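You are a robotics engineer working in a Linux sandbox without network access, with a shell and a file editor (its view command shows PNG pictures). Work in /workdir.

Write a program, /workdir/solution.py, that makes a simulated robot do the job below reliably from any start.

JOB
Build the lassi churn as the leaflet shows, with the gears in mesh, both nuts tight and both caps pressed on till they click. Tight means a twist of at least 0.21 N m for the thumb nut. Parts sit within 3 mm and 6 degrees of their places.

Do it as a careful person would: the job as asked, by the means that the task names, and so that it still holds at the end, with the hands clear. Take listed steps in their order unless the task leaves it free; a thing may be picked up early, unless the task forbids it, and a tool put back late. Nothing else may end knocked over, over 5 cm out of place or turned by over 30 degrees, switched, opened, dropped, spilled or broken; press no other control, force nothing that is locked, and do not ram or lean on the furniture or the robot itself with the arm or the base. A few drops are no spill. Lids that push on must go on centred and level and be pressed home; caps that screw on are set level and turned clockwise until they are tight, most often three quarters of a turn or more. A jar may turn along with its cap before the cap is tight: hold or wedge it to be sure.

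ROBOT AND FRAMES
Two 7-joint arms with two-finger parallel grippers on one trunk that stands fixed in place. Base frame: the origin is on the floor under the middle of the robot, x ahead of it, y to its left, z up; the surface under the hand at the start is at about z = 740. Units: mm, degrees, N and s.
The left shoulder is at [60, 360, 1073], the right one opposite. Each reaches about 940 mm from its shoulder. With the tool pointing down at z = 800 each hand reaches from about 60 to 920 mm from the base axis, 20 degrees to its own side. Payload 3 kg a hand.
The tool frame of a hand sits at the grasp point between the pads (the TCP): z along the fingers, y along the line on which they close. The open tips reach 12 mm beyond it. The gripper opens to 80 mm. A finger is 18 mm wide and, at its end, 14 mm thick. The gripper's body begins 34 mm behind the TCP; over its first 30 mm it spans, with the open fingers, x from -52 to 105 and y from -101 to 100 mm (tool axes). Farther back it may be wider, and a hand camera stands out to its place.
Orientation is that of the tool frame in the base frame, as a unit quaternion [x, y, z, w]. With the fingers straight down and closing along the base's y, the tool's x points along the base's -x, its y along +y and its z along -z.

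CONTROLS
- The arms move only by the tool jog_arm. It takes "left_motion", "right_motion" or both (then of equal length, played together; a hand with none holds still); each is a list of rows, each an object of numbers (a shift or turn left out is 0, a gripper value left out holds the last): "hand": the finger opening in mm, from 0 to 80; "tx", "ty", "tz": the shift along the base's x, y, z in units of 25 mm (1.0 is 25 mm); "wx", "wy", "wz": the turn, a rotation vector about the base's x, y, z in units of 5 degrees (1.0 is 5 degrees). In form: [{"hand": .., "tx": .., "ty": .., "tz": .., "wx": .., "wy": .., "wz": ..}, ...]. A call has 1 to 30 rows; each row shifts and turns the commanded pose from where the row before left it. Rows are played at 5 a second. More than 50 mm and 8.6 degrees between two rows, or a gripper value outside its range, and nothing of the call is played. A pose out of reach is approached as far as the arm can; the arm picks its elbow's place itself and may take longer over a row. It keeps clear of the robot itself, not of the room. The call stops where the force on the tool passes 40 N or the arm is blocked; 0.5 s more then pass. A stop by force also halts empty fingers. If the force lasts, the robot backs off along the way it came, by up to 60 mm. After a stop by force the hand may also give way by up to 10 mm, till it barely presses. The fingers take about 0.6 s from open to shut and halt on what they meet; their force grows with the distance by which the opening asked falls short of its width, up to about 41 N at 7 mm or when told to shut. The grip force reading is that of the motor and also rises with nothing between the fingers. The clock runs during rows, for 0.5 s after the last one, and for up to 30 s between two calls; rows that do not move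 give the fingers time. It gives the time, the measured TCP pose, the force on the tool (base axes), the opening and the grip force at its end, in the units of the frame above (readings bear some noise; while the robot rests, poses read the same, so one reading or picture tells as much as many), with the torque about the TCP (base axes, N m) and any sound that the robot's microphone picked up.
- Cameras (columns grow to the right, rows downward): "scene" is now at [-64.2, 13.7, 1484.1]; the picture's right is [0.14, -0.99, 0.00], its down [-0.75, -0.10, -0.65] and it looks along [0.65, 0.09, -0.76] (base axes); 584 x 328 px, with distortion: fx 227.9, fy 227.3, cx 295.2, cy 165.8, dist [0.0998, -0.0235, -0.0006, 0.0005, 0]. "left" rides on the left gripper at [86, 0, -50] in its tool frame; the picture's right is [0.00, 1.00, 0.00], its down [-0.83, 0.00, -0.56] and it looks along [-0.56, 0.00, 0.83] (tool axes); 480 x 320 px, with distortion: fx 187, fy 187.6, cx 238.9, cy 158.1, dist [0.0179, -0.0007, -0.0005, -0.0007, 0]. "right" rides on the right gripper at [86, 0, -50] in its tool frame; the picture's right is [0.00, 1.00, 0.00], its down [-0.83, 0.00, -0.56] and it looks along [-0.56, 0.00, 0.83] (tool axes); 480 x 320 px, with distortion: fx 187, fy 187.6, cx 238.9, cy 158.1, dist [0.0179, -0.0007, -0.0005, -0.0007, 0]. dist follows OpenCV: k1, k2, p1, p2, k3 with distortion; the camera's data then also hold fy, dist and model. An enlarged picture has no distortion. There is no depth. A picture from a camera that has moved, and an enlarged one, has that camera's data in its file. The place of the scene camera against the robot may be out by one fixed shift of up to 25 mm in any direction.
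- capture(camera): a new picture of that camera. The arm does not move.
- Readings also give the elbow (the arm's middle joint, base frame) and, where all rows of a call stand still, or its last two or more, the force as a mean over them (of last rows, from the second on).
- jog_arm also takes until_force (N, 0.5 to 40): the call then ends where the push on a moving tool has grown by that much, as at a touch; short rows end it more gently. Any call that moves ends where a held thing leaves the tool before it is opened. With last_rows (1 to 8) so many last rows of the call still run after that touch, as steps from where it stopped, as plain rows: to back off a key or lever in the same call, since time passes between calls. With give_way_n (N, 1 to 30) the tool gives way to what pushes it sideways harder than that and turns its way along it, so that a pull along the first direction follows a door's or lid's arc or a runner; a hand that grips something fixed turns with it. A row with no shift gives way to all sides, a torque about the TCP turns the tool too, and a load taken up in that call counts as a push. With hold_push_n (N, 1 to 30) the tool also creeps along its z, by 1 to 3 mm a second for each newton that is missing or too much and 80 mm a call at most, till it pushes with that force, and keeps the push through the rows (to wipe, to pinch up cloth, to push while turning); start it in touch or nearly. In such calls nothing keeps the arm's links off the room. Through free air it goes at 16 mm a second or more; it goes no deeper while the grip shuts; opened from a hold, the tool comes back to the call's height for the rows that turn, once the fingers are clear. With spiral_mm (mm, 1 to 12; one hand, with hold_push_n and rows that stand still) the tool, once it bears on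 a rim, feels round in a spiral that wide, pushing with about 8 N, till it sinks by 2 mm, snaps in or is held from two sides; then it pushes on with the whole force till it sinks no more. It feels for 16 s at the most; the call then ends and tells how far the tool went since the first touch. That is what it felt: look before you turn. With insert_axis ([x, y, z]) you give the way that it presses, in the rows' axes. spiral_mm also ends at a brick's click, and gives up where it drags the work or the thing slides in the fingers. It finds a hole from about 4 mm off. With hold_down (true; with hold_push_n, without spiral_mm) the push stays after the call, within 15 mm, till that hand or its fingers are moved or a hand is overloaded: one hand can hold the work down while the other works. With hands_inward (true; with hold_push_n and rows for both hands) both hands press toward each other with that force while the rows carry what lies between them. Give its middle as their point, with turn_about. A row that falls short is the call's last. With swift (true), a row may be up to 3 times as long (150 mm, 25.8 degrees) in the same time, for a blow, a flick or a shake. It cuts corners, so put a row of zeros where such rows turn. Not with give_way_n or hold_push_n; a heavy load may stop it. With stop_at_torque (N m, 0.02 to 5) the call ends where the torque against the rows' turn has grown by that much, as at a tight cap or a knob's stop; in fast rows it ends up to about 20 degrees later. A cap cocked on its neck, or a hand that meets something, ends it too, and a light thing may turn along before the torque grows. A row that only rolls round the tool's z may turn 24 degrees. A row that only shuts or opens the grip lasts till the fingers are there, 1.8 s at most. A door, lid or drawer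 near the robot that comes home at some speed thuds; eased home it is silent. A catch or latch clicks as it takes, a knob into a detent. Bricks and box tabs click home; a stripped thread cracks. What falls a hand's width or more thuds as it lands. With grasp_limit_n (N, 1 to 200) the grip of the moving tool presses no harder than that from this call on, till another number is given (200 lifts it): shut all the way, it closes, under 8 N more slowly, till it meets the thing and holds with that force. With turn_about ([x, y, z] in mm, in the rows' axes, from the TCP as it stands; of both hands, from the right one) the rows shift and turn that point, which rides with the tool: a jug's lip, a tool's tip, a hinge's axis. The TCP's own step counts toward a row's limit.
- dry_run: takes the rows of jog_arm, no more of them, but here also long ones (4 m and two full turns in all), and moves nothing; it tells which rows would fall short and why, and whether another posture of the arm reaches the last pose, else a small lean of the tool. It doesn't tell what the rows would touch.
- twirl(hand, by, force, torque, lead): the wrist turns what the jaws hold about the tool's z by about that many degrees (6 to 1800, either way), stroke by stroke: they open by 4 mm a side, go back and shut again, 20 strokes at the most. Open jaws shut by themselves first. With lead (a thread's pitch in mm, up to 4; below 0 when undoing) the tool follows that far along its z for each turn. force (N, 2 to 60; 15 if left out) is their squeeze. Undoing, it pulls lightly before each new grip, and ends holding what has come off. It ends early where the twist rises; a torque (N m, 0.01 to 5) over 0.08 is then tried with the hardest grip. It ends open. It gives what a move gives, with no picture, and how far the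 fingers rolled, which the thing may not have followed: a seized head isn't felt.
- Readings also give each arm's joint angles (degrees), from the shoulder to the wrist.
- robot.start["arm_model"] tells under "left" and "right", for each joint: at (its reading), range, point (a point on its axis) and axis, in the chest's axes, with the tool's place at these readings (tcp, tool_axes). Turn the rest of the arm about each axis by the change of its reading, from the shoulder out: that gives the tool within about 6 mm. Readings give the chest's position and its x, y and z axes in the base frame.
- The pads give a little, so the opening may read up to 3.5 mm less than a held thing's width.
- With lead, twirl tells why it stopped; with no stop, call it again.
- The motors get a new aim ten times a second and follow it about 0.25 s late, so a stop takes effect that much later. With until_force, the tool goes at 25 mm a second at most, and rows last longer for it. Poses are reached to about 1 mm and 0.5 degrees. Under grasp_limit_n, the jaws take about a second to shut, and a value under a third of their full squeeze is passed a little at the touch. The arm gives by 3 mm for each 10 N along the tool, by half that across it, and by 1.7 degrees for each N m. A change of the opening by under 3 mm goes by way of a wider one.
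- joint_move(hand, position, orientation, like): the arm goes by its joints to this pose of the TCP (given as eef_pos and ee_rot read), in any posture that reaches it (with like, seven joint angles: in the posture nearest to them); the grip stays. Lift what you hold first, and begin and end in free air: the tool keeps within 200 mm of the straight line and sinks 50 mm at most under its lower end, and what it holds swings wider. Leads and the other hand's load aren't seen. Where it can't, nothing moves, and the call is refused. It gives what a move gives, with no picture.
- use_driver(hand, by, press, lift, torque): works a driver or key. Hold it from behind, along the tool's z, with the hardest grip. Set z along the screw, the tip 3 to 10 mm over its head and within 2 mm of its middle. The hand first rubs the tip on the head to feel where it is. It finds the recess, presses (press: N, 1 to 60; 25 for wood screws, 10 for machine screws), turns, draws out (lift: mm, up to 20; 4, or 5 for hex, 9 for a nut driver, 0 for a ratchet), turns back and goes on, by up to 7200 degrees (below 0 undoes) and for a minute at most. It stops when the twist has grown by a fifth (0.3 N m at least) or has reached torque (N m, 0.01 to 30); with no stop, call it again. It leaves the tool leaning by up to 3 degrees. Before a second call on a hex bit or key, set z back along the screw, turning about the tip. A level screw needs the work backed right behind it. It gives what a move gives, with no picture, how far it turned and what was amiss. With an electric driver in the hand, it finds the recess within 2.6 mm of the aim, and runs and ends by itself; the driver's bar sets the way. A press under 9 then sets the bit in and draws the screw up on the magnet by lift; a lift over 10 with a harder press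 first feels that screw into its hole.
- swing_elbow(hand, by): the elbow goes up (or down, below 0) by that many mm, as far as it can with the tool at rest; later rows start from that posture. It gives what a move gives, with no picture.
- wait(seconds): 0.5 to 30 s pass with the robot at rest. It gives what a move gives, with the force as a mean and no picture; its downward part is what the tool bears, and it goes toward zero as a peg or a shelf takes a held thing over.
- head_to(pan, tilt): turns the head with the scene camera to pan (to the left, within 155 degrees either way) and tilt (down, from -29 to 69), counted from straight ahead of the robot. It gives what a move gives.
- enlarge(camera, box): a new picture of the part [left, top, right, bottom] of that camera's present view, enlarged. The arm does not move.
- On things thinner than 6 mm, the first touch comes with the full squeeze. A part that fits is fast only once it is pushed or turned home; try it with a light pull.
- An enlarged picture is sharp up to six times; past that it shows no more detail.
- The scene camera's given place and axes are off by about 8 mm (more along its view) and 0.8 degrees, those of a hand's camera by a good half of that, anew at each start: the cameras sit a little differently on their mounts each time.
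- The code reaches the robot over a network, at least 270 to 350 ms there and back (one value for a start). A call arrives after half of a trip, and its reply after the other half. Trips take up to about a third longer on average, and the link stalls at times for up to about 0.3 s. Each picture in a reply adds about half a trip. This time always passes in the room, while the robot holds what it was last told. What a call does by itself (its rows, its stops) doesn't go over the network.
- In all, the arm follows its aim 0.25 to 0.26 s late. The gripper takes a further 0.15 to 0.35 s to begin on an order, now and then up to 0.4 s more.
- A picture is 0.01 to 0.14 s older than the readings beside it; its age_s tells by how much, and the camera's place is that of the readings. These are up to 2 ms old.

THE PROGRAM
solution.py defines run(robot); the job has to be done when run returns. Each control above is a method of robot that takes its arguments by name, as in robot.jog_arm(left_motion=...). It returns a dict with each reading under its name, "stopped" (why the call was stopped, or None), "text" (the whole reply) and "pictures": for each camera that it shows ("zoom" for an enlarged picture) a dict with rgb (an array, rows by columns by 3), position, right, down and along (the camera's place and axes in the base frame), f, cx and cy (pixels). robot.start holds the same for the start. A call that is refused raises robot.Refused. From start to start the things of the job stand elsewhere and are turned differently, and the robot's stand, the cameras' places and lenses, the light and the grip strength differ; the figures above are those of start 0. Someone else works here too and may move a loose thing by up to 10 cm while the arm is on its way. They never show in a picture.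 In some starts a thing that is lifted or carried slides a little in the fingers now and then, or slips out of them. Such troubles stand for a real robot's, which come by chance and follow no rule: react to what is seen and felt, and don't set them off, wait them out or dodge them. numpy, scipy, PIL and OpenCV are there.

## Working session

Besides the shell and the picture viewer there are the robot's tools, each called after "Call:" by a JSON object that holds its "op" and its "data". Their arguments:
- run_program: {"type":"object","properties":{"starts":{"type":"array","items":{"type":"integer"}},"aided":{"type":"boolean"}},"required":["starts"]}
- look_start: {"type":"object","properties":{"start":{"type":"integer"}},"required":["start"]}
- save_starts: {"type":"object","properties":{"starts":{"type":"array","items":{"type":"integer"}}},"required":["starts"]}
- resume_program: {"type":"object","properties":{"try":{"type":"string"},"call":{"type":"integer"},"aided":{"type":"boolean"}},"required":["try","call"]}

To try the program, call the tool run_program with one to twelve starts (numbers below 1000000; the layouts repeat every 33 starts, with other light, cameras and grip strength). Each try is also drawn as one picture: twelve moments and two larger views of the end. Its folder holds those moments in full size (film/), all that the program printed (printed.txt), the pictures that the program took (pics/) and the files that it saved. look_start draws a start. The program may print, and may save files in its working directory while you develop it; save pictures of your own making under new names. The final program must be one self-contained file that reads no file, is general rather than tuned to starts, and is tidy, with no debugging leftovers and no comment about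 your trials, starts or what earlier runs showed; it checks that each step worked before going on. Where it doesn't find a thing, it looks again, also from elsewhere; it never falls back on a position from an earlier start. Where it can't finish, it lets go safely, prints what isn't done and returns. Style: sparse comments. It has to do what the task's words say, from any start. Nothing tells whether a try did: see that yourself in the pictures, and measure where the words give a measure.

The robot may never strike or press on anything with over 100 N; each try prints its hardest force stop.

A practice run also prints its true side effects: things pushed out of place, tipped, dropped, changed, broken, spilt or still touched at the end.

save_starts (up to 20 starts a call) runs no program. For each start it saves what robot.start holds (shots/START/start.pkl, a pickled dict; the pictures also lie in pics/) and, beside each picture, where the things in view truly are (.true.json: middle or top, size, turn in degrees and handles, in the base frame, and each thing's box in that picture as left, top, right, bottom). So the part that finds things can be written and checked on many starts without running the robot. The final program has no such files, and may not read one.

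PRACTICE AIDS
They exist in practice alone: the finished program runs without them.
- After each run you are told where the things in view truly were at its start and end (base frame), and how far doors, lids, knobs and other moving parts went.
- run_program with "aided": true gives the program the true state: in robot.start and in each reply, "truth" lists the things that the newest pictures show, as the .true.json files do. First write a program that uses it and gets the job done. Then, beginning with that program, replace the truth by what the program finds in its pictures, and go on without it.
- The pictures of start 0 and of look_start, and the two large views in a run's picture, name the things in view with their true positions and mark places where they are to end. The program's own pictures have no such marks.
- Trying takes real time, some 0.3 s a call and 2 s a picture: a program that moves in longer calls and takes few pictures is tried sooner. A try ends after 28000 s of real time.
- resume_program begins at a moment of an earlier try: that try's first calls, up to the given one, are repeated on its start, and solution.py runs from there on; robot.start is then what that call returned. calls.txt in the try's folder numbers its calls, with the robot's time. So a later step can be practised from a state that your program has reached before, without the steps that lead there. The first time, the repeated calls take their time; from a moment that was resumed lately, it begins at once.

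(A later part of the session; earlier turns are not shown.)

```bash
cd /workdir && cat src/c_vision.py src/d_chart.py
```

```text
# ---------------------------------------------------------------- fitting shapes to pictures

MOUNT = pose((86.5, 0, -50.4), turn((0, -34.18, 0)) @ turn((0, 0, 90)))


def sample(image, pixels):
    flat = np.ascontiguousarray(pixels, np.float32).reshape(-1, pixels.shape[-2], 2)
    return cv2.remap(image, flat, None, cv2.INTER_LINEAR).reshape(pixels.shape[:-1] + image.shape[2:])


def blur(image, sigma):
    return cv2.GaussianBlur(image, (0, 0), sigma)


class View:
    """An enlarged picture of a hand camera, with the poses of the tool and the camera."""

    def __init__(self, picture, mount, opening):
        self.rgb = picture["rgb"]
        self.f, self.centre = picture["f"], np.array([picture["cx"], picture["cy"]])
        self.size = np.array(self.rgb.shape[1::-1])
        axes = Rotation.from_matrix(np.c_[picture["right"], picture["down"], picture["along"]]).as_matrix()
        self.tool = pose(picture["position"], axes) @ inverse(MOUNT)
        self.camera = self.tool @ mount
        self.fingers = fingers(round(opening)).placed(self.tool)
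        self.tensors = {}

    def pixels(self, local):
        return self.f * local[..., :2] / np.maximum(local[..., 2:], 1.0) + self.centre

    def project(self, points):
        return self.pixels(carry(inverse(self.camera), points))

    def contains(self, pixels, margin=4):
        return ((pixels > margin) & (pixels < self.size - 1 - margin)).all(-1)

    def tensor(self, sigma):
        """Colour gradient tensor in units of the picture's grain, with shadow edges played down."""
        if sigma not in self.tensors:
            image = blur(self.rgb.astype(np.float32), sigma)
            around = blur(image, 2 * sigma + 2) + 8
            level = length(around)[..., None]
            hue = around / level
            gx, gy = ((g - 0.6 * hue * (g * hue).sum(2, keepdims=True)) / np.sqrt(level)
                      for g in np.gradient(image, axis=(1, 0)))
            xx, yy, xy = (gx * gx).sum(2), (gy * gy).sum(2), (gx * gy).sum(2)
            grain = 4 * np.median(xx + yy) + (0.03 / sigma) ** 2
            self.tensors[sigma] = (np.dstack([xx + yy, xx - yy, 2 * xy]) / grain).astype(np.float32)
        return self.tensors[sigma]


class Trace:
    """The edges of a shape as one view should show them."""

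    def __init__(self, view, shape, to_camera, cover=None):
        points, tangents, weight = shape.outline(inverse(to_camera)[:3, 3], cover)
        pixels = view.pixels(carry(to_camera, points))
        along = view.pixels(carry(to_camera, points + 0.1 * tangents)) - pixels
        self.scale = view.f / np.median(carry(to_camera, shape.edges[:, :3])[:, 2])
        keep = view.contains(pixels)
        self.view, self.points, self.pixels = view, points[keep], pixels[keep]
        self.weight = (weight * np.minimum(10 * length(along) / self.scale, 1))[keep]
        self.normals = unit(along[keep])[:, ::-1] * [1, -1]
        nx, ny = self.normals.T
        self.double = np.c_[nx * nx - ny * ny, 2 * nx * ny]

    def agreement(self, pixels, sigma):
        """How well the picture's edges run along the trace when it is drawn at these pixels."""
        t = sample(self.view.tensor(sigma), pixels)
        return (t[..., 1:] * self.double).sum(-1) / (t[..., 0] + 1) @ self.weight

    def snap(self, reach):
        """The offset to the nearest strong edge across each sample, and the trust in it."""
        steps = np.arange(-reach - 1, reach + 1.01, 0.5)
        t = sample(self.view.tensor(1.2), self.pixels[:, None] + steps[:, None] * self.normals[:, None])
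        across = np.sqrt(np.maximum((t[..., 1:] * self.double[:, None]).sum(-1), 0))
        left, middle, right = across[:, :-2], across[:, 1:-1], across[:, 2:]
        merit = np.sqrt(middle) * np.exp(-(steps[1:-1] / reach) ** 2) * ((middle > left) & (middle >= right))
        best = np.arange(len(merit)), merit.argmax(1)
        a, b, c = left[best], middle[best], right[best]
        offset = steps[1:-1][best[1]] + np.clip(0.25 * (c - a) / (2 * b - a - c + 1e-6), -0.5, 0.5)
        return offset, (merit[best] > 0) * b * b / (t[:, 1:-1, 0][best] + 1)


def settle(shots, place, spread, x=None, reaches=(1.6, 1.0, 0.6, 0.4, 0.4)):
    """Adjusts x until the shapes, put before their cameras by place(x), lie on the pictures' edges."""
    spread = np.asarray(spread, float)
    x = np.zeros(len(spread)) if x is None else np.array(x, float)
    free = np.flatnonzero(spread)
    support = 0.0
    for reach in reaches:
        now = place(x)
        nudged = [place(x + 0.01 * np.eye(len(x))[k]) for k in free]
        normal, pull = np.diag(spread[free] ** -2), -x[free] / spread[free] ** 2
        found = total = 0.0
        for k, (view, shape, cover) in enumerate(shots):
            trace = Trace(view, shape, now[k], cover)
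            if len(trace.points) < 8:
                continue
            window = max(reach * trace.scale, 2.0 + reach)
            offset, trust = trace.snap(window)
            moved = np.array([view.pixels(carry(T[k], trace.points)) for T in nudged]) - trace.pixels
            slope = (moved * trace.normals).sum(-1).T / 0.01
            weight = 0.15 * trace.weight * trust / (1 + (2.5 * offset / window) ** 2)
            normal += slope.T * weight @ slope
            pull += slope.T * weight @ offset
            found += trace.weight @ (trust * (abs(offset) < 0.7 * window))
            total += trace.weight.sum()
        x[free] += np.linalg.solve(normal, pull)
        support = found / max(total, 15)
    return x, support


def locate(views, shape, guess, spread, sweep=(0, 0, 0), turns=((0, 0, 0),), frame=None, cover=None, step=1.0):
    """The pose of a shape near a guess, and the share of its edges that the pictures bear out.

    The shifts within sweep and the given turns are tried first, in the axes of frame and about its origin.
    """
    frame = pose(guess[:3, 3]) if frame is None else frame
    local = inverse(frame) @ guess
    to_cameras = [inverse(view.camera) @ frame for view in views]
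    covers = [view.fingers + (cover or Shape()) for view in views]
    offsets = grid(*(np.linspace(-s, s, 2 * round(s / step) + 1) for s in sweep))

    def place(x):
        return [T @ pose(x[:3], x[3:]) @ local for T in to_cameras]

    def shots(x):
        back = inverse(frame @ pose(x[:3], x[3:]) @ local)
        return [(view, shape, hidden.placed(back)) for view, hidden in zip(views, covers)]

    tries = []
    for rotation in turns:
        x = np.r_[0, 0, 0, rotation]
        score, total = np.zeros(len(offsets)), 1e-6
        for (view, _, hidden), T, to_camera in zip(shots(x), place(x), to_cameras):
            trace = Trace(view, shape, T, hidden)
            if len(trace.points) >= 8:
                pixels = view.pixels(carry(T, trace.points) + (offsets @ to_camera[:3, :3].T)[:, None])
                score += trace.agreement(pixels, 1.2 * max(1, round(trace.scale * step / 3.5)))
                total += trace.weight.sum()
        tries.append((score.max() / total, np.r_[offsets[score.argmax()], rotation]))
    tries.sort(key=lambda entry: -entry[0])
    x, support = max((settle(shots(x), place, spread, x) for _, x in tries[:2]), key=lambda entry: entry[1])
    return frame @ pose(x[:3], x[3:]) @ local, support


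def fit_mount(mount, pad_views, ring_views, place):
    """The camera's pose on the hand and the place of the base's ring that suit all views, and their support."""
    pads, first = open_pads(), inverse(MOUNT) @ mount
    rings = [locate([view], RING, pose(place), [9, 9, 3, 0, 0, 0], (12, 12, 0))[0] for view in ring_views]
    seen = [inverse(mount)] * 2 + [inverse(view.camera) @ ring for view, ring in zip(ring_views, rings)]
    points = [(0, -45, 0), (0, 45, 0)] + [(0, 0, BOARD)] * len(rings)

    def before_camera(x):
        back = inverse(MOUNT @ pose(x[:3], x[3:6]))
        return [back] * 2 + [back @ inverse(view.tool) @ pose(place + x[6:]) for view in ring_views]

    def misfit(x):
        rays = [unit(carry(a, point)) - unit(carry(b, point)) for a, b, point in zip(before_camera(x), seen, points)]
        return np.r_[1000 * np.ravel(rays), x / spread]

    spread = np.array([8, 8, 8, 0.4, 0.4, 0.4, 8, 8, 1.5])
    x = least_squares(misfit, np.r_[first[:3, 3], turn_of(first), 0, 0, 0]).x
    shots = [(view, pads, None) for view in pad_views]
    shots += [(view, RING, view.fingers.placed(pose(-place))) for view in ring_views]
    x, support = settle(shots, before_camera, spread, x, (1.0, 0.8, 0.5, 0.4, 0.4))
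    return MOUNT @ pose(x[:3], x[3:6]), place + x[6:], support


# ---------------------------------------------------------------- finding parts on the table

def tint(rgb):
    """Redness, blueness and brightness on a log scale."""
    red, green, blue = np.moveaxis(np.log(np.asarray(rgb, np.float32) + 10), -1, 0)
    return np.stack([red - green, blue - green, (red + green + blue) / 3], -1)


class Look:
    """A part from above: how far it spreads, and its upper face's height, circles, and tint within a band."""

    def __init__(self, spread, height, circles, band, colour):
        self.spread, self.height, self.circles, self.band, self.colour = spread, height, circles, band, np.array(colour)

    def mismatch(self, colour):
        error = length((colour - self.colour) * [1, 1, 0.3])
        return 0.5 * (error / (0.1 + 0.4 * length(self.colour[:2]))) ** 2


LOOKS = {
    "base": Look(150, 27, (52.7, 55.6), (10, 45), (0.22, -0.07, -0.4)),
    "pot": Look(50, 88, (49,), (0, 45), (-0.11, 0.19, -0.46)),
    "lid": Look(54, 9, (54,), (25, 50), (-0.13, 0.23, 0.28)),
    "crank": Look(39, 19, (5.5, 11), (7, 28), (0.72, 0.1, -0.68)),
    "red cap": Look(9, 12, (9,), (0, 7), (0.68, 0.13, -0.5)),
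    "wheel": Look(34, 19, (5, 11), (6, 10), (0.49, -0.24, -0.31)),
    "pinion": Look(18, 19, (5, 11), (6, 13), (-0.34, 0.48, -0.55)),
    "bridge": Look(128, 14, (9,), (11, 16), (0.23, -0.1, -0.44)),
    "pillar": Look(14, 112, (5, 14), (7, 13), (0.24, -0.13, -0.53)),
    "nut": Look(14, 14, (4.5, 14), (6, 13), (0.08, -0.5, -0.21)),
    "bush": Look(12, 19, (5, 11.3), (6, 10), (-0.12, 0.21, 0.31)),
    "spacer": Look(10, 12, (5, 10), (5, 9), (-0.48, -0.13, -0.46)),
    "blue cap": Look(9, 12, (9,), (0, 7), (-0.43, 0.57, -0.41)),
    "collar": Look(12, 9, (5.5, 12), (6, 11), (-0.07, 0.16, -0.69)),
    "shaft": Look(25, 23, (8, 25), (10, 23), (0.04, -0.1, -0.06)),
}
# The tilts at which a part can lie once it has fallen over.
STANCES = {"shaft": (92, 101), "wheel": (90, 157, 180), "spacer": (90,), "pillar": (90,), "nut": (90, 180),
           "collar": (90,), "bush": (75, 90, 180), "pinion": (90, 118, 180), "blue cap": (90, 180), "red cap": (90, 180)}
LEAFLET = 420.0
BOARDS = {"base": (135, 67.5), "bridge": (128, 18)}


class Chart:
    """The table from above, merged from several views for one height at a time, leaving out some point clouds."""

    STEP, CORNER, SIZE = 1.5, np.array([150.0, -650.0]), (600, 900)

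    def __init__(self, views, without=()):
        self.views, self.without, self.layers = views, without, {}
        rows, columns = np.indices(self.SIZE[::-1])
        self.places = (self.CORNER + self.STEP * np.dstack([columns, rows])).astype(np.float32)
        self.woods = [np.median(tint(rgb[weight > 0.3][::7]), 0) for rgb, weight in self.flattened(0)]

    def flattened(self, height):
        plane = np.array([[self.STEP, 0, self.CORNER[0]], [0, self.STEP, self.CORNER[1]],
                          [0, 0, TABLE + height], [0, 0, 1]])
        for view in self.views:
            lens = np.array([[view.f, 0, view.centre[0]], [0, view.f, view.centre[1]], [0, 0, 1]])
            frame = np.pad(np.ones(view.size[::-1] - 4, np.float32), 2)
            for cloud in self.without:
                cv2.fillConvexPoly(frame, cv2.convexHull(view.project(cloud).astype(np.int32)), 0)
            frame = cv2.erode(frame, np.ones((7, 7)))
            flat = cv2.warpPerspective(np.dstack([view.rgb, frame]), lens @ inverse(view.camera)[:3] @ plane,
                                       self.SIZE, flags=cv2.WARP_INVERSE_MAP | cv2.INTER_LINEAR)
            eye = view.camera[:3, 3].astype(np.float32)
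            slant = np.hypot(*np.moveaxis(self.places - eye[:2], -1, 0)) / (eye[2] - TABLE - height)
            yield flat[..., :3], (flat[..., 3] * np.clip(1.5 - slant, 0, 0.7)).astype(np.float32)

    def layer(self, height):
        """The tint against the table's, and the edge direction as a doubled angle."""
        if height not in self.layers:
            total = np.zeros((*self.SIZE[::-1], 6), np.float32)
            for wood, (rgb, weight) in zip(self.woods, self.flattened(height)):
                x, y, w, h = cv2.boundingRect((weight > 0).astype(np.uint8))
                if min(w, h) > 2:
                    part = np.s_[y:y + h, x:x + w]
                    colour = tint(rgb[part]) - wood
                    gy, gx = np.gradient(blur(colour, 0.8), axis=(0, 1))
                    xx, yy, xy = (np.einsum("ijk,ijk->ij", a, b) for a, b in ((gx, gx), (gy, gy), (gx, gy)))
                    power = xx + yy + 0.025 ** 2
                    features = np.dstack([colour, (xx - yy) / power, 2 * xy / power, np.ones_like(power)])
                    total[part] += weight[part][..., None] * features
            self.layers[height] = total[..., :5] / np.maximum(total[..., 5:], 0.5)
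        return self.layers[height]

    def kernel_places(self, radius):
        half = int(radius / self.STEP) + 2
        rows, columns = np.indices((2 * half + 1,) * 2) - half
        return self.STEP * (columns + 1j * rows)

    def roundness(self, height, radii):
        """How well edges follow these circles around each place."""
        offset = self.kernel_places(max(radii))
        rings = sum(np.maximum(0, 1 - abs(abs(offset) - radius) / self.STEP) for radius in radii)
        kernel = rings / rings.sum() * np.exp(2j * np.angle(offset))
        layer = self.layer(height)
        return cv2.filter2D(layer[..., 3], -1, kernel.real) + cv2.filter2D(layer[..., 4], -1, kernel.imag)

    def around(self, image, inner, outer):
        radius = abs(self.kernel_places(outer))
        band = (radius >= inner) & (radius <= outer)
        return cv2.filter2D(image, -1, band / band.sum())

    def likeness(self, look):
        colour = self.layer(look.height)[..., :3]
        crowded = self.around(length(colour[..., :2]), look.spread + 6, look.spread + 16) * (look.height < 30)
        return self.roundness(look.height, look.circles) - look.mismatch(self.around(colour, *look.band)) - 1.5 * crowded

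    def streaks(self, half_length, half_width):
        """How well edges run along a bar through each place, at the turn that suits best."""
        layer, offset, best = self.layer(12), self.kernel_places(half_length), 0
        for along in np.exp(1j * np.radians(np.arange(0, 180, 4))):
            bar = (abs((offset / along).real) < half_length) & (abs((offset / along).imag) < half_width)
            edges = layer[..., 3:] @ np.float32([-(along ** 2).real, -(along ** 2).imag])
            best = np.maximum(best, cv2.filter2D(edges, -1, bar / bar.sum()))
        return best

    def hints(self, kind):
        """How much each place looks like a part of this kind, whichever way up it lies."""
        look, fallen = LOOKS[kind], 0
        if kind == "shaft":
            fallen = self.streaks(80, 7)
        elif kind in STANCES:
            match = np.exp(-2 * look.mismatch(self.layer(12)[..., :3]))
            fallen = blur(match, max(look.spread, look.height / 2) / 2.2 / self.STEP)
        return np.maximum(self.likeness(look), 2 * fallen)

    def board_yaw(self, centre, height, half_length, half_width):
        sides = grid(np.linspace(-half_length, half_length, 60), (-half_width, half_width)) @ [1, 1j]
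        turns = np.exp(1j * np.radians(np.arange(180.0)))[:, None]
        points = (complex(*(centre - self.CORNER)) + turns * sides) / self.STEP
        seen = sample(self.layer(height)[..., 3:].copy(), np.dstack([points.real, points.imag])) @ [1, 1j]
        return float((seen / turns ** 2).real.mean(1).argmin())

    def find(self, kind, allowed):
        """The pose of the likeliest part of this kind among the allowed places."""
        likeness = np.where(allowed, self.likeness(LOOKS[kind]), -9)
        centre, yaw = self.places[np.unravel_index(likeness.argmax(), likeness.shape)], 0.0
        if kind in BOARDS:
            yaw = self.board_yaw(centre, 14, *BOARDS[kind])
        return upright((*centre, TABLE + (4 if kind == "shaft" else 0)), yaw)

    def leaflets(self):
        """The middles of the pale front edges of the two leaflets that stand behind the parts."""
        colour, span = self.layer(4), round(LEAFLET / self.STEP)
        strip = cv2.blur(np.clip((colour[..., 1] - colour[..., 0]) / 0.3, 0, 1) * (colour[..., 2] > -0.6), (5, 1))
        step = cv2.blur(np.pad(strip - np.roll(strip, 6, 1) - 0.2, ((span, span), (0, 0))), (1, span))
        places = self.CORNER + self.STEP * (np.dstack(np.indices(step.shape)[::-1]) - [0, span])
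        step[places[..., 0] < 650] = -1
        edges = []
        while len(edges) < 2 and step.max() > 0.03:
            edges.append(places[np.unravel_index(step.argmax(), step.shape)])
            apart = abs(places - edges[-1])
            step[(apart[..., 0] > 60) | (apart[..., 1] < LEAFLET)] = -1
        return edges
```

```bash
cd /workdir && cat src/e_arm.py
```

```text
# ---------------------------------------------------------------- arms

DOWN = np.diag([-1.0, 1.0, -1.0])
PALM, UPPER_ARM, FOREARM, FOLDED, REACH = 34.0, 327.0, 393.0, 235.0, 713.0
FOREARM_BALLS = grid((-0.1, 0, 0.15, 0.3, 0.45, 0.6), (0, 38, 76))


def tool_at(position, yaw, lean=0.0):
    return pose(position, turn((0, 0, yaw)) @ turn((0, -lean, 0)) @ DOWN)


@lru_cache(None)
def hand_boxes(gap):
    """One half of the hand: pad, finger, body, its thick middle, plug, camera and wrist."""
    return np.array([[(-9.5, gap, -7), (9.5, gap + 15, 12)], [(-11, gap + 6, -PALM), (11, gap + 27, -7)],
                     [(-20, 0, -100), (20, 103, -PALM)], [(-32, 0, -100), (32, 75, -PALM)],
                     [(-53, 0, -80), (0, 17, -43)], [(0, 0, -100), (112, 15, -46)], [(-50, 0, -260), (50, 92, -100)]])


def clearance(tool, opening, cloud):
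    """The least distance from the hand to a cloud of points; below zero where they overlap."""
    local = carry(inverse(tool), cloud)
    local[:, 1] = abs(local[:, 1])
    local = local[(abs(local[:, 0] - 30) < 110) & (local[:, 1] < 130) & (local[:, 2] < 40)]
    boxes = hand_boxes(round(opening) / 2)
    outside = np.maximum(boxes[:, :1] - local, local - boxes[:, 1:])
    return (length(np.maximum(outside, 0)) + np.minimum(outside.max(-1), 0)).min(initial=30)


def tip_depth(lean):
    """How far the fingertips reach below the tool's origin."""
    return 12 * np.cos(np.radians(lean)) + 8 * abs(np.sin(np.radians(lean)))


def hand_bottom(tool):
    return carry(tool, [(112, 0, -46), (-53, 0, -43), (-32, 0, -PALM)])[:, 2].min()


class Arm:
    def __init__(self, robot, side):
        self.robot, self.side = robot, side
        self.sign = 1 if side == "left" else -1
        self.shoulder = np.add(robot.start["chest position"], robot.start["arm_model"][side]["point"][1])
        self.rest = tool_at(self.shoulder + [270, 200 * self.sign, 10], 20 * self.sign)
        self.mount, self.pad_views = MOUNT, []
        self.load, self.held, self.width = None, None, 0.0
        self.read(robot.start)
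        self.aim = self.pose

    def read(self, reply):
        self.stop, self.heard = reply.get("stopped") or "", reply.get("heard") or ""
        self.pose = pose(reply[self.side + "_eef_pos"], Rotation.from_quat(reply[self.side + "_ee_rot"]).as_matrix())
        self.force = np.array(reply[self.side + "_ft_force"])
        self.opening = reply[self.side + "_opening"]
        self.joints = np.array(reply[self.side + "_joint angles"])

    def resting(self):
        return length((self.aim - self.rest)[:3, 3]) < 30

    def split(self, T):
        """Position, tilt and yaw, the yaw counted the way round that the wrist can turn."""
        tilt = swing(-UP, T[:3, 2])
        middle = bearing(T[:3, 3] - self.shoulder) - 45 * self.sign
        return np.r_[T[:3, 3], turn_of(tilt)[:2], middle + wrap(yaw_of(tilt.T @ T[:3, :3] @ DOWN) - middle)]

    def twist(self, T):
        return self.split(T)[5] - bearing(T[:3, 3] - self.shoulder) + 45 * self.sign

    def wrist(self, T):
        """The way from the shoulder to the wrist joint."""
        flange = T[:3, 3] - 207 * T[:3, 2] - self.shoulder
        return flange - 88 * unit(flange - T[:3, 2] * (flange @ T[:3, 2]))

    def stretch(self, T):
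        return length(self.wrist(T))

    def forearm_clearance(self, T, cloud):
        wrist = self.wrist(T)
        ahead, left = unit(wrist), heading(bearing(wrist) + 90)
        along = (wrist @ wrist + UPPER_ARM ** 2 - FOREARM ** 2) / (2 * length(wrist))
        elbow = along * ahead + np.sqrt(max(UPPER_ARM ** 2 - along ** 2, 0)) * unit(UP - ahead * ahead[2])
        share, inward = FOREARM_BALLS.T[..., None]
        balls = self.shoulder + wrist + share * (elbow - wrist) - inward * (1 - share) * self.sign * left
        cloud = cloud[cloud[:, 2] > balls[:, 2].min() - 100]
        return length(cloud - balls[:, None]).min(initial=100) - 66

    def strain(self, T):
        """Zero for an easy pose, growing toward the limits of reach and wrist, and infinite past them."""
        stretch, twist = self.stretch(T), abs(self.twist(T))
        if not FOLDED < stretch < REACH or twist > 156:
            return np.inf
        backward = T[:3, 2] @ heading(bearing(self.shoulder - T[:3, 3]))
        return (max(stretch - 660, 290 - stretch, 0) / 5 + 3 * max(stretch - 705, 0) + (twist / 60) ** 2
                + 150 * max(backward - stretch / 900, 0))

    def within_reach(self, T):
        for _ in range(150):
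            if FOLDED <= self.stretch(T) <= REACH:
                break
            T = shifted(T, np.sign(self.stretch(T) - FOLDED) * 3 * heading(bearing(self.shoulder - T[:3, 3])))
        return T

    def path(self, *goals, speed=200.0, count=None):
        """Poses a row apart that lead through the goals, easing in and out of each leg."""
        poses, start = [], self.split(self.aim)
        start[5] += 360 * round((self.sign * (self.joints[6] + 45) - self.twist(self.aim)) / 360)
        for goal in goals:
            leg = self.split(goal) - start
            rows = max(5 * length(leg[:3]) / speed, length(leg[3:]) / 7.5, 1e-3)
            if count or speed > 60 and rows > 1:
                pace = np.r_[0.5, np.ones(count - 2 if count else int(np.ceil(rows - 0.9))), 0.4]
            else:
                pace = np.ones(int(np.ceil(rows)))
            for x in start + np.cumsum(pace)[:, None] / pace.sum() * leg:
                poses.append(pose(x[:3], turn((*x[3:5], 0)) @ turn((0, 0, x[5])) @ DOWN))
            start = start + leg
        return poses

    def rows(self, poses, opening=None):
        rows = []
        for a, b in zip([self.aim] + poses, poses):
            steps = np.r_[(b - a)[:3, 3] / 25, turn_of(b[:3, :3] @ a[:3, :3].T) / 5]
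            rows.append(dict(zip(("tx", "ty", "tz", "wx", "wy", "wz"), steps.tolist())))
            if opening is not None:
                rows[-1]["hand"] = float(np.clip(opening, 0, 80))
        return {self.side + "_motion": rows}

    def follow(self, poses, opening=None, **options):
        """Plays the poses; true if nothing stopped the hand."""
        for first in range(0, len(poses), 30):
            leg = poses[first:first + 30]
            self.read(self.robot.jog_arm(**self.rows(leg, opening), **options))
            stopped = self.stop or length((leg[-1] - self.pose)[:3, 3]) > 15
            if "on the row's line" in self.stop:
                way = np.concatenate([np.linspace(a, b, 30) for a, b in zip([self.aim] + leg, leg)])
                reached = way[length((way - self.pose)[:, :3, 3]).argmin()]
                self.aim = pose(reached[:3, 3], turn_of(reached))
            else:
                if stopped: note('   stop:', self.stop, 'short', (leg[-1] - self.pose)[:3, 3], 'F', self.force, self.joints)  #D
                self.aim = self.pose if stopped else leg[-1]
            self.mind_load()
            if stopped:
                return False
        return True

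    def mind_load(self):
        part = self.load
        if part:
            part.pose = self.aim @ self.held
            if self.opening < 0.55 * self.width:
                self.load = part.pose = None
                raise Slip(f"the {part.kind} slipped out of the fingers")

    def move(self, *goals, speed=200.0, opening=None, **options):
        return self.follow(self.path(*goals, speed=speed), opening, **options)

    def grip(self, opening, **options):
        self.follow([self.aim], opening, **options)

    def work(self, control, **options):
        self.read(getattr(self.robot, control)(hand=self.side, **options))
        self.aim = self.pose

    def winding(self):
        return max(abs(self.joints[2]), abs(self.joints[4]) - 2 * lean_of(self.aim))

    def unwind(self):
        """Brings the elbow back over the line from shoulder to hand."""
        like = self.joints * [0, 1, 0, 1, 0, 1, 0]
        like[0] = -self.sign * bearing(self.wrist(self.aim))
        like[6] = self.sign * self.twist(self.aim) - 45
        note('unwind', self.side, self.joints)  #D
        with suppress(self.robot.Refused):
            self.work("joint_move", position=self.aim[:3, 3].tolist(), like=like.tolist(),
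                      orientation=Rotation.from_matrix(self.aim[:3, :3]).as_quat().tolist())
        note('unwound', self.joints)  #D

    def picture(self, box):
        reply = self.robot.enlarge(camera=self.side, box=[int(edge) for edge in box])
        view = View(reply["pictures"]["zoom"], self.mount, self.opening)
        log_view(self, view, reply)  #D
        if length(self.force[:2]) < 3:
            error = inverse(self.aim) @ view.tool
            self.aim = self.aim @ pose(0.4 * error[:3, 3], 0.4 * turn_of(error))
        return view

    def look(self, points, margin):
        """An enlarged picture of the points with a margin in mm around them."""
        local = carry(inverse(self.aim @ self.mount), np.reshape(points, (-1, 3)))
        local = (local[:, None] + margin * np.r_[np.eye(3), -np.eye(3)]).reshape(-1, 3)
        size = np.array([480, 320])
        pixels = np.clip(187.3 * local[:, :2] / np.maximum(local[:, 2:], 5) + [239, 158], 0, size)
        half = size * max((np.ptp(pixels, axis=0) / size).max(), 1 / 6) / 2
        middle = np.clip((pixels.min(0) + pixels.max(0)) / 2, half, size - half)
        return self.picture(np.r_[middle - half, middle + half])


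def move_both(arms, goals, opening=None):
    count = max(len(arm.path(goal)) for arm, goal in zip(arms, goals)) + 1
    paths = [arm.path(goal, count=count) for arm, goal in zip(arms, goals)]
    for first in range(0, count, 30):
        left, right = (arm.rows(poses[first:first + 30], opening) for arm, poses in zip(arms, paths))
        reply = arms[0].robot.jog_arm(**left, **right)
        for arm, poses in zip(arms, paths):
            arm.read(reply)
            arm.aim = arm.pose if reply["stopped"] else poses[:first + 30][-1]
        if reply["stopped"]:
            raise Trouble("the arms were stopped: " + reply["stopped"])
```

```bash
cd /workdir && sed -n 1,300p src/f_bench.py
```

```text
# ---------------------------------------------------------------- seeing, fetching and carrying parts

# The leaflet's order, with each part's place along the base and the height of its underside.
PLAN = (("base", 0, 0), ("pot", 0, BOARD), ("shaft", 0, 26), ("wheel", 0, 48), ("spacer", 0, 66), ("wheel", 0, 78),
        ("lid", 0, 104), ("pillar", ROD_SPAN, BOARD), ("pillar", -ROD_SPAN, BOARD), ("bridge", 0, 134),
        ("nut", ROD_SPAN, 148), ("nut", -ROD_SPAN, 148), ("collar", AXLE_SPAN, 148), ("bush", 0, 137),
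        ("pinion", 0, 156), ("crank", AXLE_SPAN, 156), ("blue cap", 0, 177), ("red cap", AXLE_SPAN, 177))
# The width between the fingers and the height of the tool.
GRIPS = {"pot": (2.5, 76), "shaft": (8, 140), "wheel": (22, 22.5), "spacer": (20, 14), "lid": (30, 23),
         "pillar": (28, 109), "nut": (28, 15.5), "bush": (23, 24.5), "collar": (24, 13.5), "pinion": (22, 23.5),
         "blue cap": (18, 15), "red cap": (18, 15)}
# The width and the heights at which a part that has fallen over is taken.
WAISTS = {"shaft": (8.6, 85, 138), "wheel": (67.6, 4.5), "spacer": (20, 6), "pillar": (28, 56, 100), "nut": (28, 9.5),
          "collar": (24, 4), "bush": (23, 15), "pinion": (34.5, 4.7), "blue cap": (18, 6), "red cap": (18, 6)}
KEYED = {"wheel": range(0, 60, 5), "pinion": range(0, 180, 4), "crank": range(0, 360, 5),
         "bridge": (0, -3, 3, 180, 177, 183)}
UNSTEADY = ("pot", "shaft", "pillar", "bridge", "bush", "crank")
REVERSIBLE = ("spacer", "pillar", "collar")
SURE, LEAN_COST, STEEPEST = 0.5, 0.6, 68

# Holds of one family differ only by a turn that leaves the part looking the same.
Hold = namedtuple("Hold", "tool opening held width penalty family")


class Part:
    def __init__(self, kind, offset, level):
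        self.kind, self.offset, self.level = kind, offset, level
        self.shape, self.look = SHAPES[kind], LOOKS[kind]
        self.height = self.shape.cloud[:, 2].max()
        self.span = max(2 * self.look.spread, self.height)
        self.pose = self.home = None
        self.staged = self.fitted = False

    def at(self, x=0.0, y=0.0, z=0.0):
        return carry(self.pose, (x, y, z))

    def fallen(self):
        return tilt_of(self.pose) > 45

    def cloud(self):
        return carry(self.pose, self.shape.cloud)

    def footing(self, T):
        """The point under the part's middle at the height of its lowest corner."""
        return np.r_[carry(T, self.height / 2 * UP)[:2], carry(T, self.shape.cloud)[:, 2].min(initial=T[2, 3])]

    def make_out(self, views, spot, cover):
        """The pose, among all stances near the spot, that the views bear out best, or None."""
        fits, sweep = [], 14 + self.span / 8
        for tilt in {wrap(sign * tilt) for tilt in (0, *STANCES.get(self.kind, ())) for sign in (1, -1)}:
            stance, yaws = pose(rotation=(tilt, 0, 0)), (0,)
            if tilt % 180 or self.kind in KEYED:
                yaws = np.arange(0, 180 if tilt else 360, np.clip(600 / self.span, 3, 15))
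            guess = shifted(stance, spot - self.footing(stance))
            fits.append(locate(views, self.shape, guess, [30, 30, 4, 4, 4, 999], (sweep, sweep, 0), spins(yaws),
                               pose(carry(guess, self.height / 2 * UP)), cover, sweep / 12))
        T, support = max(fits, key=lambda fit: fit[1])
        note('made out', self.kind, self.footing(T), round(tilt_of(T)), [(round(tilt_of(T)), round(float(s), 2)) for T, s in fits])  #D
        if support < SURE - 0.05:
            return None
        if tilt_of(T) < 4:
            T = upright(T[:3, 3], yaw_of(T))
        gap = self.footing(T)[2] - TABLE
        return shifted(T, -gap * (gap < 2.5) * UP)

    def grips(self, yaw):
        """Where fingers at this yaw can take the part: spot, width, height and a penalty."""
        if self.kind == "bridge":
            return [((AXLE_SPAN, 0, 0), 10, 33, 25)] + [((-46, 0, 0), 36, 16.5, 0)] * (yaw % 180 == 0)
        if self.kind == "crank":
            return [((HANDLE_SPAN, 0, 0), 17.8, 42, 20)] + [((0, 0, 0), 22, 24, 0)] * (abs(wrap(yaw, 180)) < 25)
        if self.kind == "pot":
            return [(49 * heading(yaw + side), *GRIPS["pot"], 0) for side in (-90, 90)]
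        return [((0, 0, 0), *GRIPS[self.kind], 0)]

    @cached_property
    def holds(self):
        """Ways to take the part; at a pinch by the very tips, or off the middle so that one finger draws it in."""
        holds, points = [], self.shape.cloud
        for yaw, lean in grid(range(0, 360, 10), range(-48, 49, 6)).tolist():
            rise = tip_depth(lean) - tip_depth(0)
            for index, (spot, width, height, penalty) in enumerate(self.grips(yaw)):
                for short in (0, 6) if abs(lean) >= 30 else (0,):
                    tool = tool_at(spot + (height + rise) * UP - short * np.sign(lean) * heading(yaw), yaw, lean)
                    if clearance(tool, width + 8, points[points[:, 2] > height]) < 2:
                        continue
                    for side in (0,) if self.kind in UNSTEADY else (0, -1, 1):
                        holds.append(Hold(tool @ pose((0, side * (34 - width / 2), 0)), 80 if side else width + 22,
                                          inverse(tool), width, penalty + 2 * short + 22 * abs(side),
                                          (index, lean, short, yaw * (self.kind in KEYED))))
        return holds

    def low_holds(self):
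        """Ways to take the part where it has fallen over; those that let the hand right it most cost least."""
        holds, floor = [], self.footing(self.pose)[2]
        across, *heights = WAISTS[self.kind]
        for T in [self.pose] + [self.pose @ pose(self.height * UP, (180, 0, 0))] * (self.kind in REVERSIBLE):
            ways = [(bearing(T[:3, 2]) + yaw, across) for yaw in (0, 180)]
            if tilt_of(T) > 168:
                ways = [(yaw_of(T) + yaw, across) for yaw in range(90, 450, 60 if self.kind == "wheel" else 18)]
            elif tilt_of(T) < 108 and self.height < 30:
                ways += [(yaw + 90, self.height) for yaw, _ in ways]
            for (yaw, width), height, lean in product(ways, heights, range(-48, 28, 3)):
                waist, corner = carry(T, height * UP), np.array([8 * np.sign(lean), 0, 5])
                tool = tool_at(waist, yaw, lean)
                share = max(1 + (waist[2] - floor - 1) / (tool[2, :3] @ corner), 0)
                tool = tool @ pose(-7 * UP - share * corner)
                held = inverse(tool) @ T
                if clearance(inverse(held), width + 10, self.shape.cloud) > 2:
                    stance = self.righted(held)
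                    penalty = 1.5 * tilt_of(stance) + lean_of(stance @ inverse(held)) ** 2 / 100 + height / 10
                    holds.append(Hold(inverse(self.pose) @ tool, min(width + 22, 80), held, width, penalty, len(holds)))
        least = min((hold.penalty for hold in holds), default=0)
        return [hold._replace(penalty=np.interp(hold.penalty - least, (0, 45, 200), (0, 45, 90))) for hold in holds]

    def righted(self, held):
        """The pose over the origin, as near upright as can be, in which a hand that holds it so can leave the part."""
        needed = np.degrees(np.arctan2(-held[0, 2], -held[2, 2]))
        leans = np.linspace(np.clip(needed, -STEEPEST, STEEPEST), 0, 35)
        if self.height > 100:
            level = needed - np.copysign(90, needed)
            leans = (needed, level) if self.kind == "pillar" and abs(needed) < STEEPEST else (level,)
        for lean in leans:
            tool = tool_at((0, 0, 0), 0, lean)
            footing = np.minimum(self.footing(tool @ held), (np.inf, np.inf, -tip_depth(lean) - 0.5))
            if hand_bottom(tool) > footing[2] + 5.1:
                break
        return upright((0, 0, 0), -yaw_of(tool @ held)) @ shifted(tool @ held, -footing)


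class Bench:
    """The two arms and what is known of the things on the table."""

    def __init__(self, robot):
        self.robot = robot
        self.arms = [Arm(robot, "left"), Arm(robot, "right")]
        self.parts = [Part(*entry) for entry in PLAN]
        self.base, self.shaft = self.part("base"), self.part("shaft")
        self.leaflets, self.holder, self.done = [], None, 1
        self.first_views, self.first_clouds = [], []

    def part(self, kind):
        return next(part for part in self.parts if part.kind == kind)

    def others(self, *parts):
        return [part for part in self.parts if part.pose is not None and part not in parts]

    def loose(self):
        return [part for kind in LOOKS for part in self.parts if part.kind == kind and not part.fitted]

    def cloud(self, near, *without):
        clouds = [part.cloud() for part in self.others(*without)]
        up, across = grid(np.arange(0.0, 300, 6), np.linspace(-1, 1, 70) * (LEAFLET / 2 + 4)).T
        clouds += [np.c_[x - 10 + 0.5 * up, y + across, TABLE + 0.87 * up] for x, y in self.leaflets]
        clouds.append(carry(self.holder, HOLDER.cloud))
        cloud = np.concatenate(clouds)
        return cloud[length(cloud[:, :2] - near[:2]) < 190 + 2 * (cloud[:, 2] - TABLE)]

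    def cover(self, near, *without):
        close = [part for part in self.others(*without) if length((part.at() - near)[:2]) < 130 + part.look.spread]
        return sum((part.shape.blank().placed(part.pose) for part in close), Shape())

    # ---- calibration and survey

    def calibrate_on_pads(self):
        """Finds each hand camera's true place from the picture of its own finger pads."""
        for lean in (-40, -15, 10):
            move_both(self.arms, [tool_at((380, 200 * arm.sign, 1020), 0, lean) for arm in self.arms], 80)
            for arm in self.arms:
                views = [arm.picture((left, 195, left + 120, 295)) for left in (90, 270)]
                for view in views:
                    view.tool, view.camera, view.fingers = np.eye(4), MOUNT, Shape()
                T, support = locate(views, open_pads(), np.eye(4), [8, 8, 8, 0.3, 0.3, 0.3], (17, 15, 17), step=1.5)
                if support > SURE:
                    arm.mount, arm.pad_views = inverse(T) @ MOUNT, views
            if all(arm.pad_views for arm in self.arms):
                return
        raise Trouble("a hand camera does not show its fingers")

    def calibrate_on_base(self, arm):
        """Refines the camera's axes from views of the base taken at several turns of the hand."""
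        if self.base.pose is None:
            self.chart_parts()
        views = []
        for twist in (-70, 10, 90):
            yaw = bearing(self.base.at() - arm.shoulder) - twist * arm.sign
            self.travel(arm, arm.within_reach(tool_at(self.base.at(z=235) - 15 * heading(yaw), yaw)))
            views.append(arm.look(self.base.at(z=18), 72))
        mount, place, support = fit_mount(arm.mount, arm.pad_views, views, self.base.at())
        note('cal', arm.side, (inverse(arm.mount) @ mount)[:3, 3], turn_of(inverse(arm.mount) @ mount), turn_of(inverse(MOUNT) @ mount), round(support, 2), place)  #D
        if support < 0.75:
            self.base.pose = None
            raise Trouble("the base is not where it was seen")
        arm.mount = mount
        for view in views:
            view.camera = view.tool @ mount
        guess = upright((*place[:2], TABLE), yaw_of(self.base.pose))
        self.base.pose, _ = locate(views, self.base.shape, guess, [1, 1, 0, 0, 0, 3], turns=spins(range(-3, 4)))

    def survey(self, shift=0):
        """Views of the whole table, taken with both hands."""
        for arm in self.arms:
            self.rise(arm)
            self.ease(arm)
        if not all(0 < arm.sign * arm.aim[1, 3] - 150 for arm in self.arms):
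            self.park()
        views = []
        for x, y in np.subtract([(370, 440), (550, 440), (730, 440), (730, 190), (550, 190), (370, 190)], shift):
            move_both(self.arms, [tool_at((x, y - across, 1080), 0) for across in (0, 510)], 80)
            views += [arm.picture((90, 0, 390, 200)) for arm in self.arms]
        move_both(self.arms, [arm.rest for arm in self.arms])
        return views

    def chart_parts(self):
        chart = Chart(self.survey())
        self.leaflets = chart.leaflets()
        for part in self.parts:
            part.pose = None
        for part in self.loose():
            part.pose = chart.find(part.kind, self.vacant(chart.places, 8))
            note('survey', part.kind, part.at(), round(yaw_of(part.pose)), quiet=True)  #D
        self.holder = self.shaft.pose
        self.first_views, self.first_clouds = chart.views, [part.cloud() for part in self.others(self.base)]

    def search(self):
        """Finds every part that has been moved or has fallen."""
        for shift in (0, 45):
            chart = Chart(self.survey(shift))
            for part in self.loose():
                if part.pose is not None:
                    near = length(chart.places - part.footing(part.pose)[:2]) < 12
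                    if chart.hints(part.kind)[near].max(initial=0) < 0.15:
                        note('gone', part.kind, part.at())  #D
                        part.pose = None
            lost = [part for part in self.loose() if part.pose is None and not self.track_down(part, chart.views)]
            if not lost:
                return
        raise Loss(f"the {lost[0].kind} is not to be found")

    def track_down(self, part, views):
        """Looks closely at the places that are more like the part than they were at first; true if it is at one."""
        known = [other.cloud() for other in self.others(self.base)]
        now, before = Chart(views, known), Chart(self.first_views, known + self.first_clouds)
        merit = np.maximum(now.hints(part.kind) - before.hints(part.kind), 0.7 * now.likeness(part.look))
        merit[~self.vacant(now.places, 0, *self.parts) | (abs(now.places[..., 1]) > 580)] = -1
        for _ in range(3):
            place = now.places[np.unravel_index(merit.argmax(), merit.shape)]
            note('candidate', part.kind, place, round(float(merit.max()), 2))  #D
            on_board = (abs(carry(inverse(self.base.pose), (*place, TABLE))[:2]) < BOARDS["base"]).all()
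            if self.identify(part, np.r_[place, TABLE + BOARD * on_board]):
                part.staged = False
                return True
            merit[length(now.places - place) < 15 + part.span / 5] = -1
        return False

    def identify(self, part, spot):
        """Looks at a spot from three sides; true if the part lies there, whichever way up."""
        arm = min(self.arms, key=lambda arm: abs(length((spot - arm.shoulder)[:2]) - 600) + 80 * arm.resting())
        extent = np.r_[np.c_[circle(part.span / 2, 8), np.zeros(8)], [UP * part.height * (part is not self.shaft)]]
        views = []
        for twist in (-55, 0, 55):
            yaw = bearing(spot - arm.shoulder) + twist
            self.travel(arm, arm.within_reach(self.aloft(arm, tool_at(spot - 60 * heading(yaw), yaw))), 80)
            views.append(arm.look(spot + extent, 18))
        part.pose = part.make_out(views, spot, self.cover(spot, part))
        if part is self.shaft and part.pose is not None and not part.fallen():
            self.holder = upright((*part.at()[:2], self.holder[2, 3]))
        return part.pose is not None

    def vacant(self, places, margin, *without):
        free = np.ones(places.shape[:-1], bool)
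        for x, y in self.leaflets:
            free &= (places[..., 0] < x - 5 - margin) | (abs(places[..., 1] - y) > LEAFLET / 2 + margin)
        for part in self.others(*without):
            local = (places - part.at()[:2]) @ turn((0, 0, yaw_of(part.pose)))[:2, :2]
            if part.kind in BOARDS:
                free &= (abs(local) - margin > BOARDS[part.kind]).any(-1)
            else:
                free &= length(local) > part.look.spread + margin
        return free

    # ---- moving about

    def aloft(self, arm, tool):
        """The tool's pose at the height where the hand and its load pass over everything."""
        skyline = max([TABLE + 165] + [part.at(z=part.height)[2] for part in self.others(arm.load)])
        lowest = min(tool[2, 3] - 15, hand_bottom(tool))
        if arm.load:
            lowest = min(lowest, carry(tool @ arm.held, arm.load.shape.cloud)[:, 2].min())
        return shifted(tool, (skyline + 24 - lowest) * UP)

    def above(self, arm, tool):
        return arm.within_reach(max(tool, self.aloft(arm, tool), key=lambda T: T[2, 3]))

    def rise(self, arm):
        goal = self.above(arm, arm.aim)
        if goal[2, 3] > arm.aim[2, 3] + 2:
            arm.move(goal, speed=60)
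```

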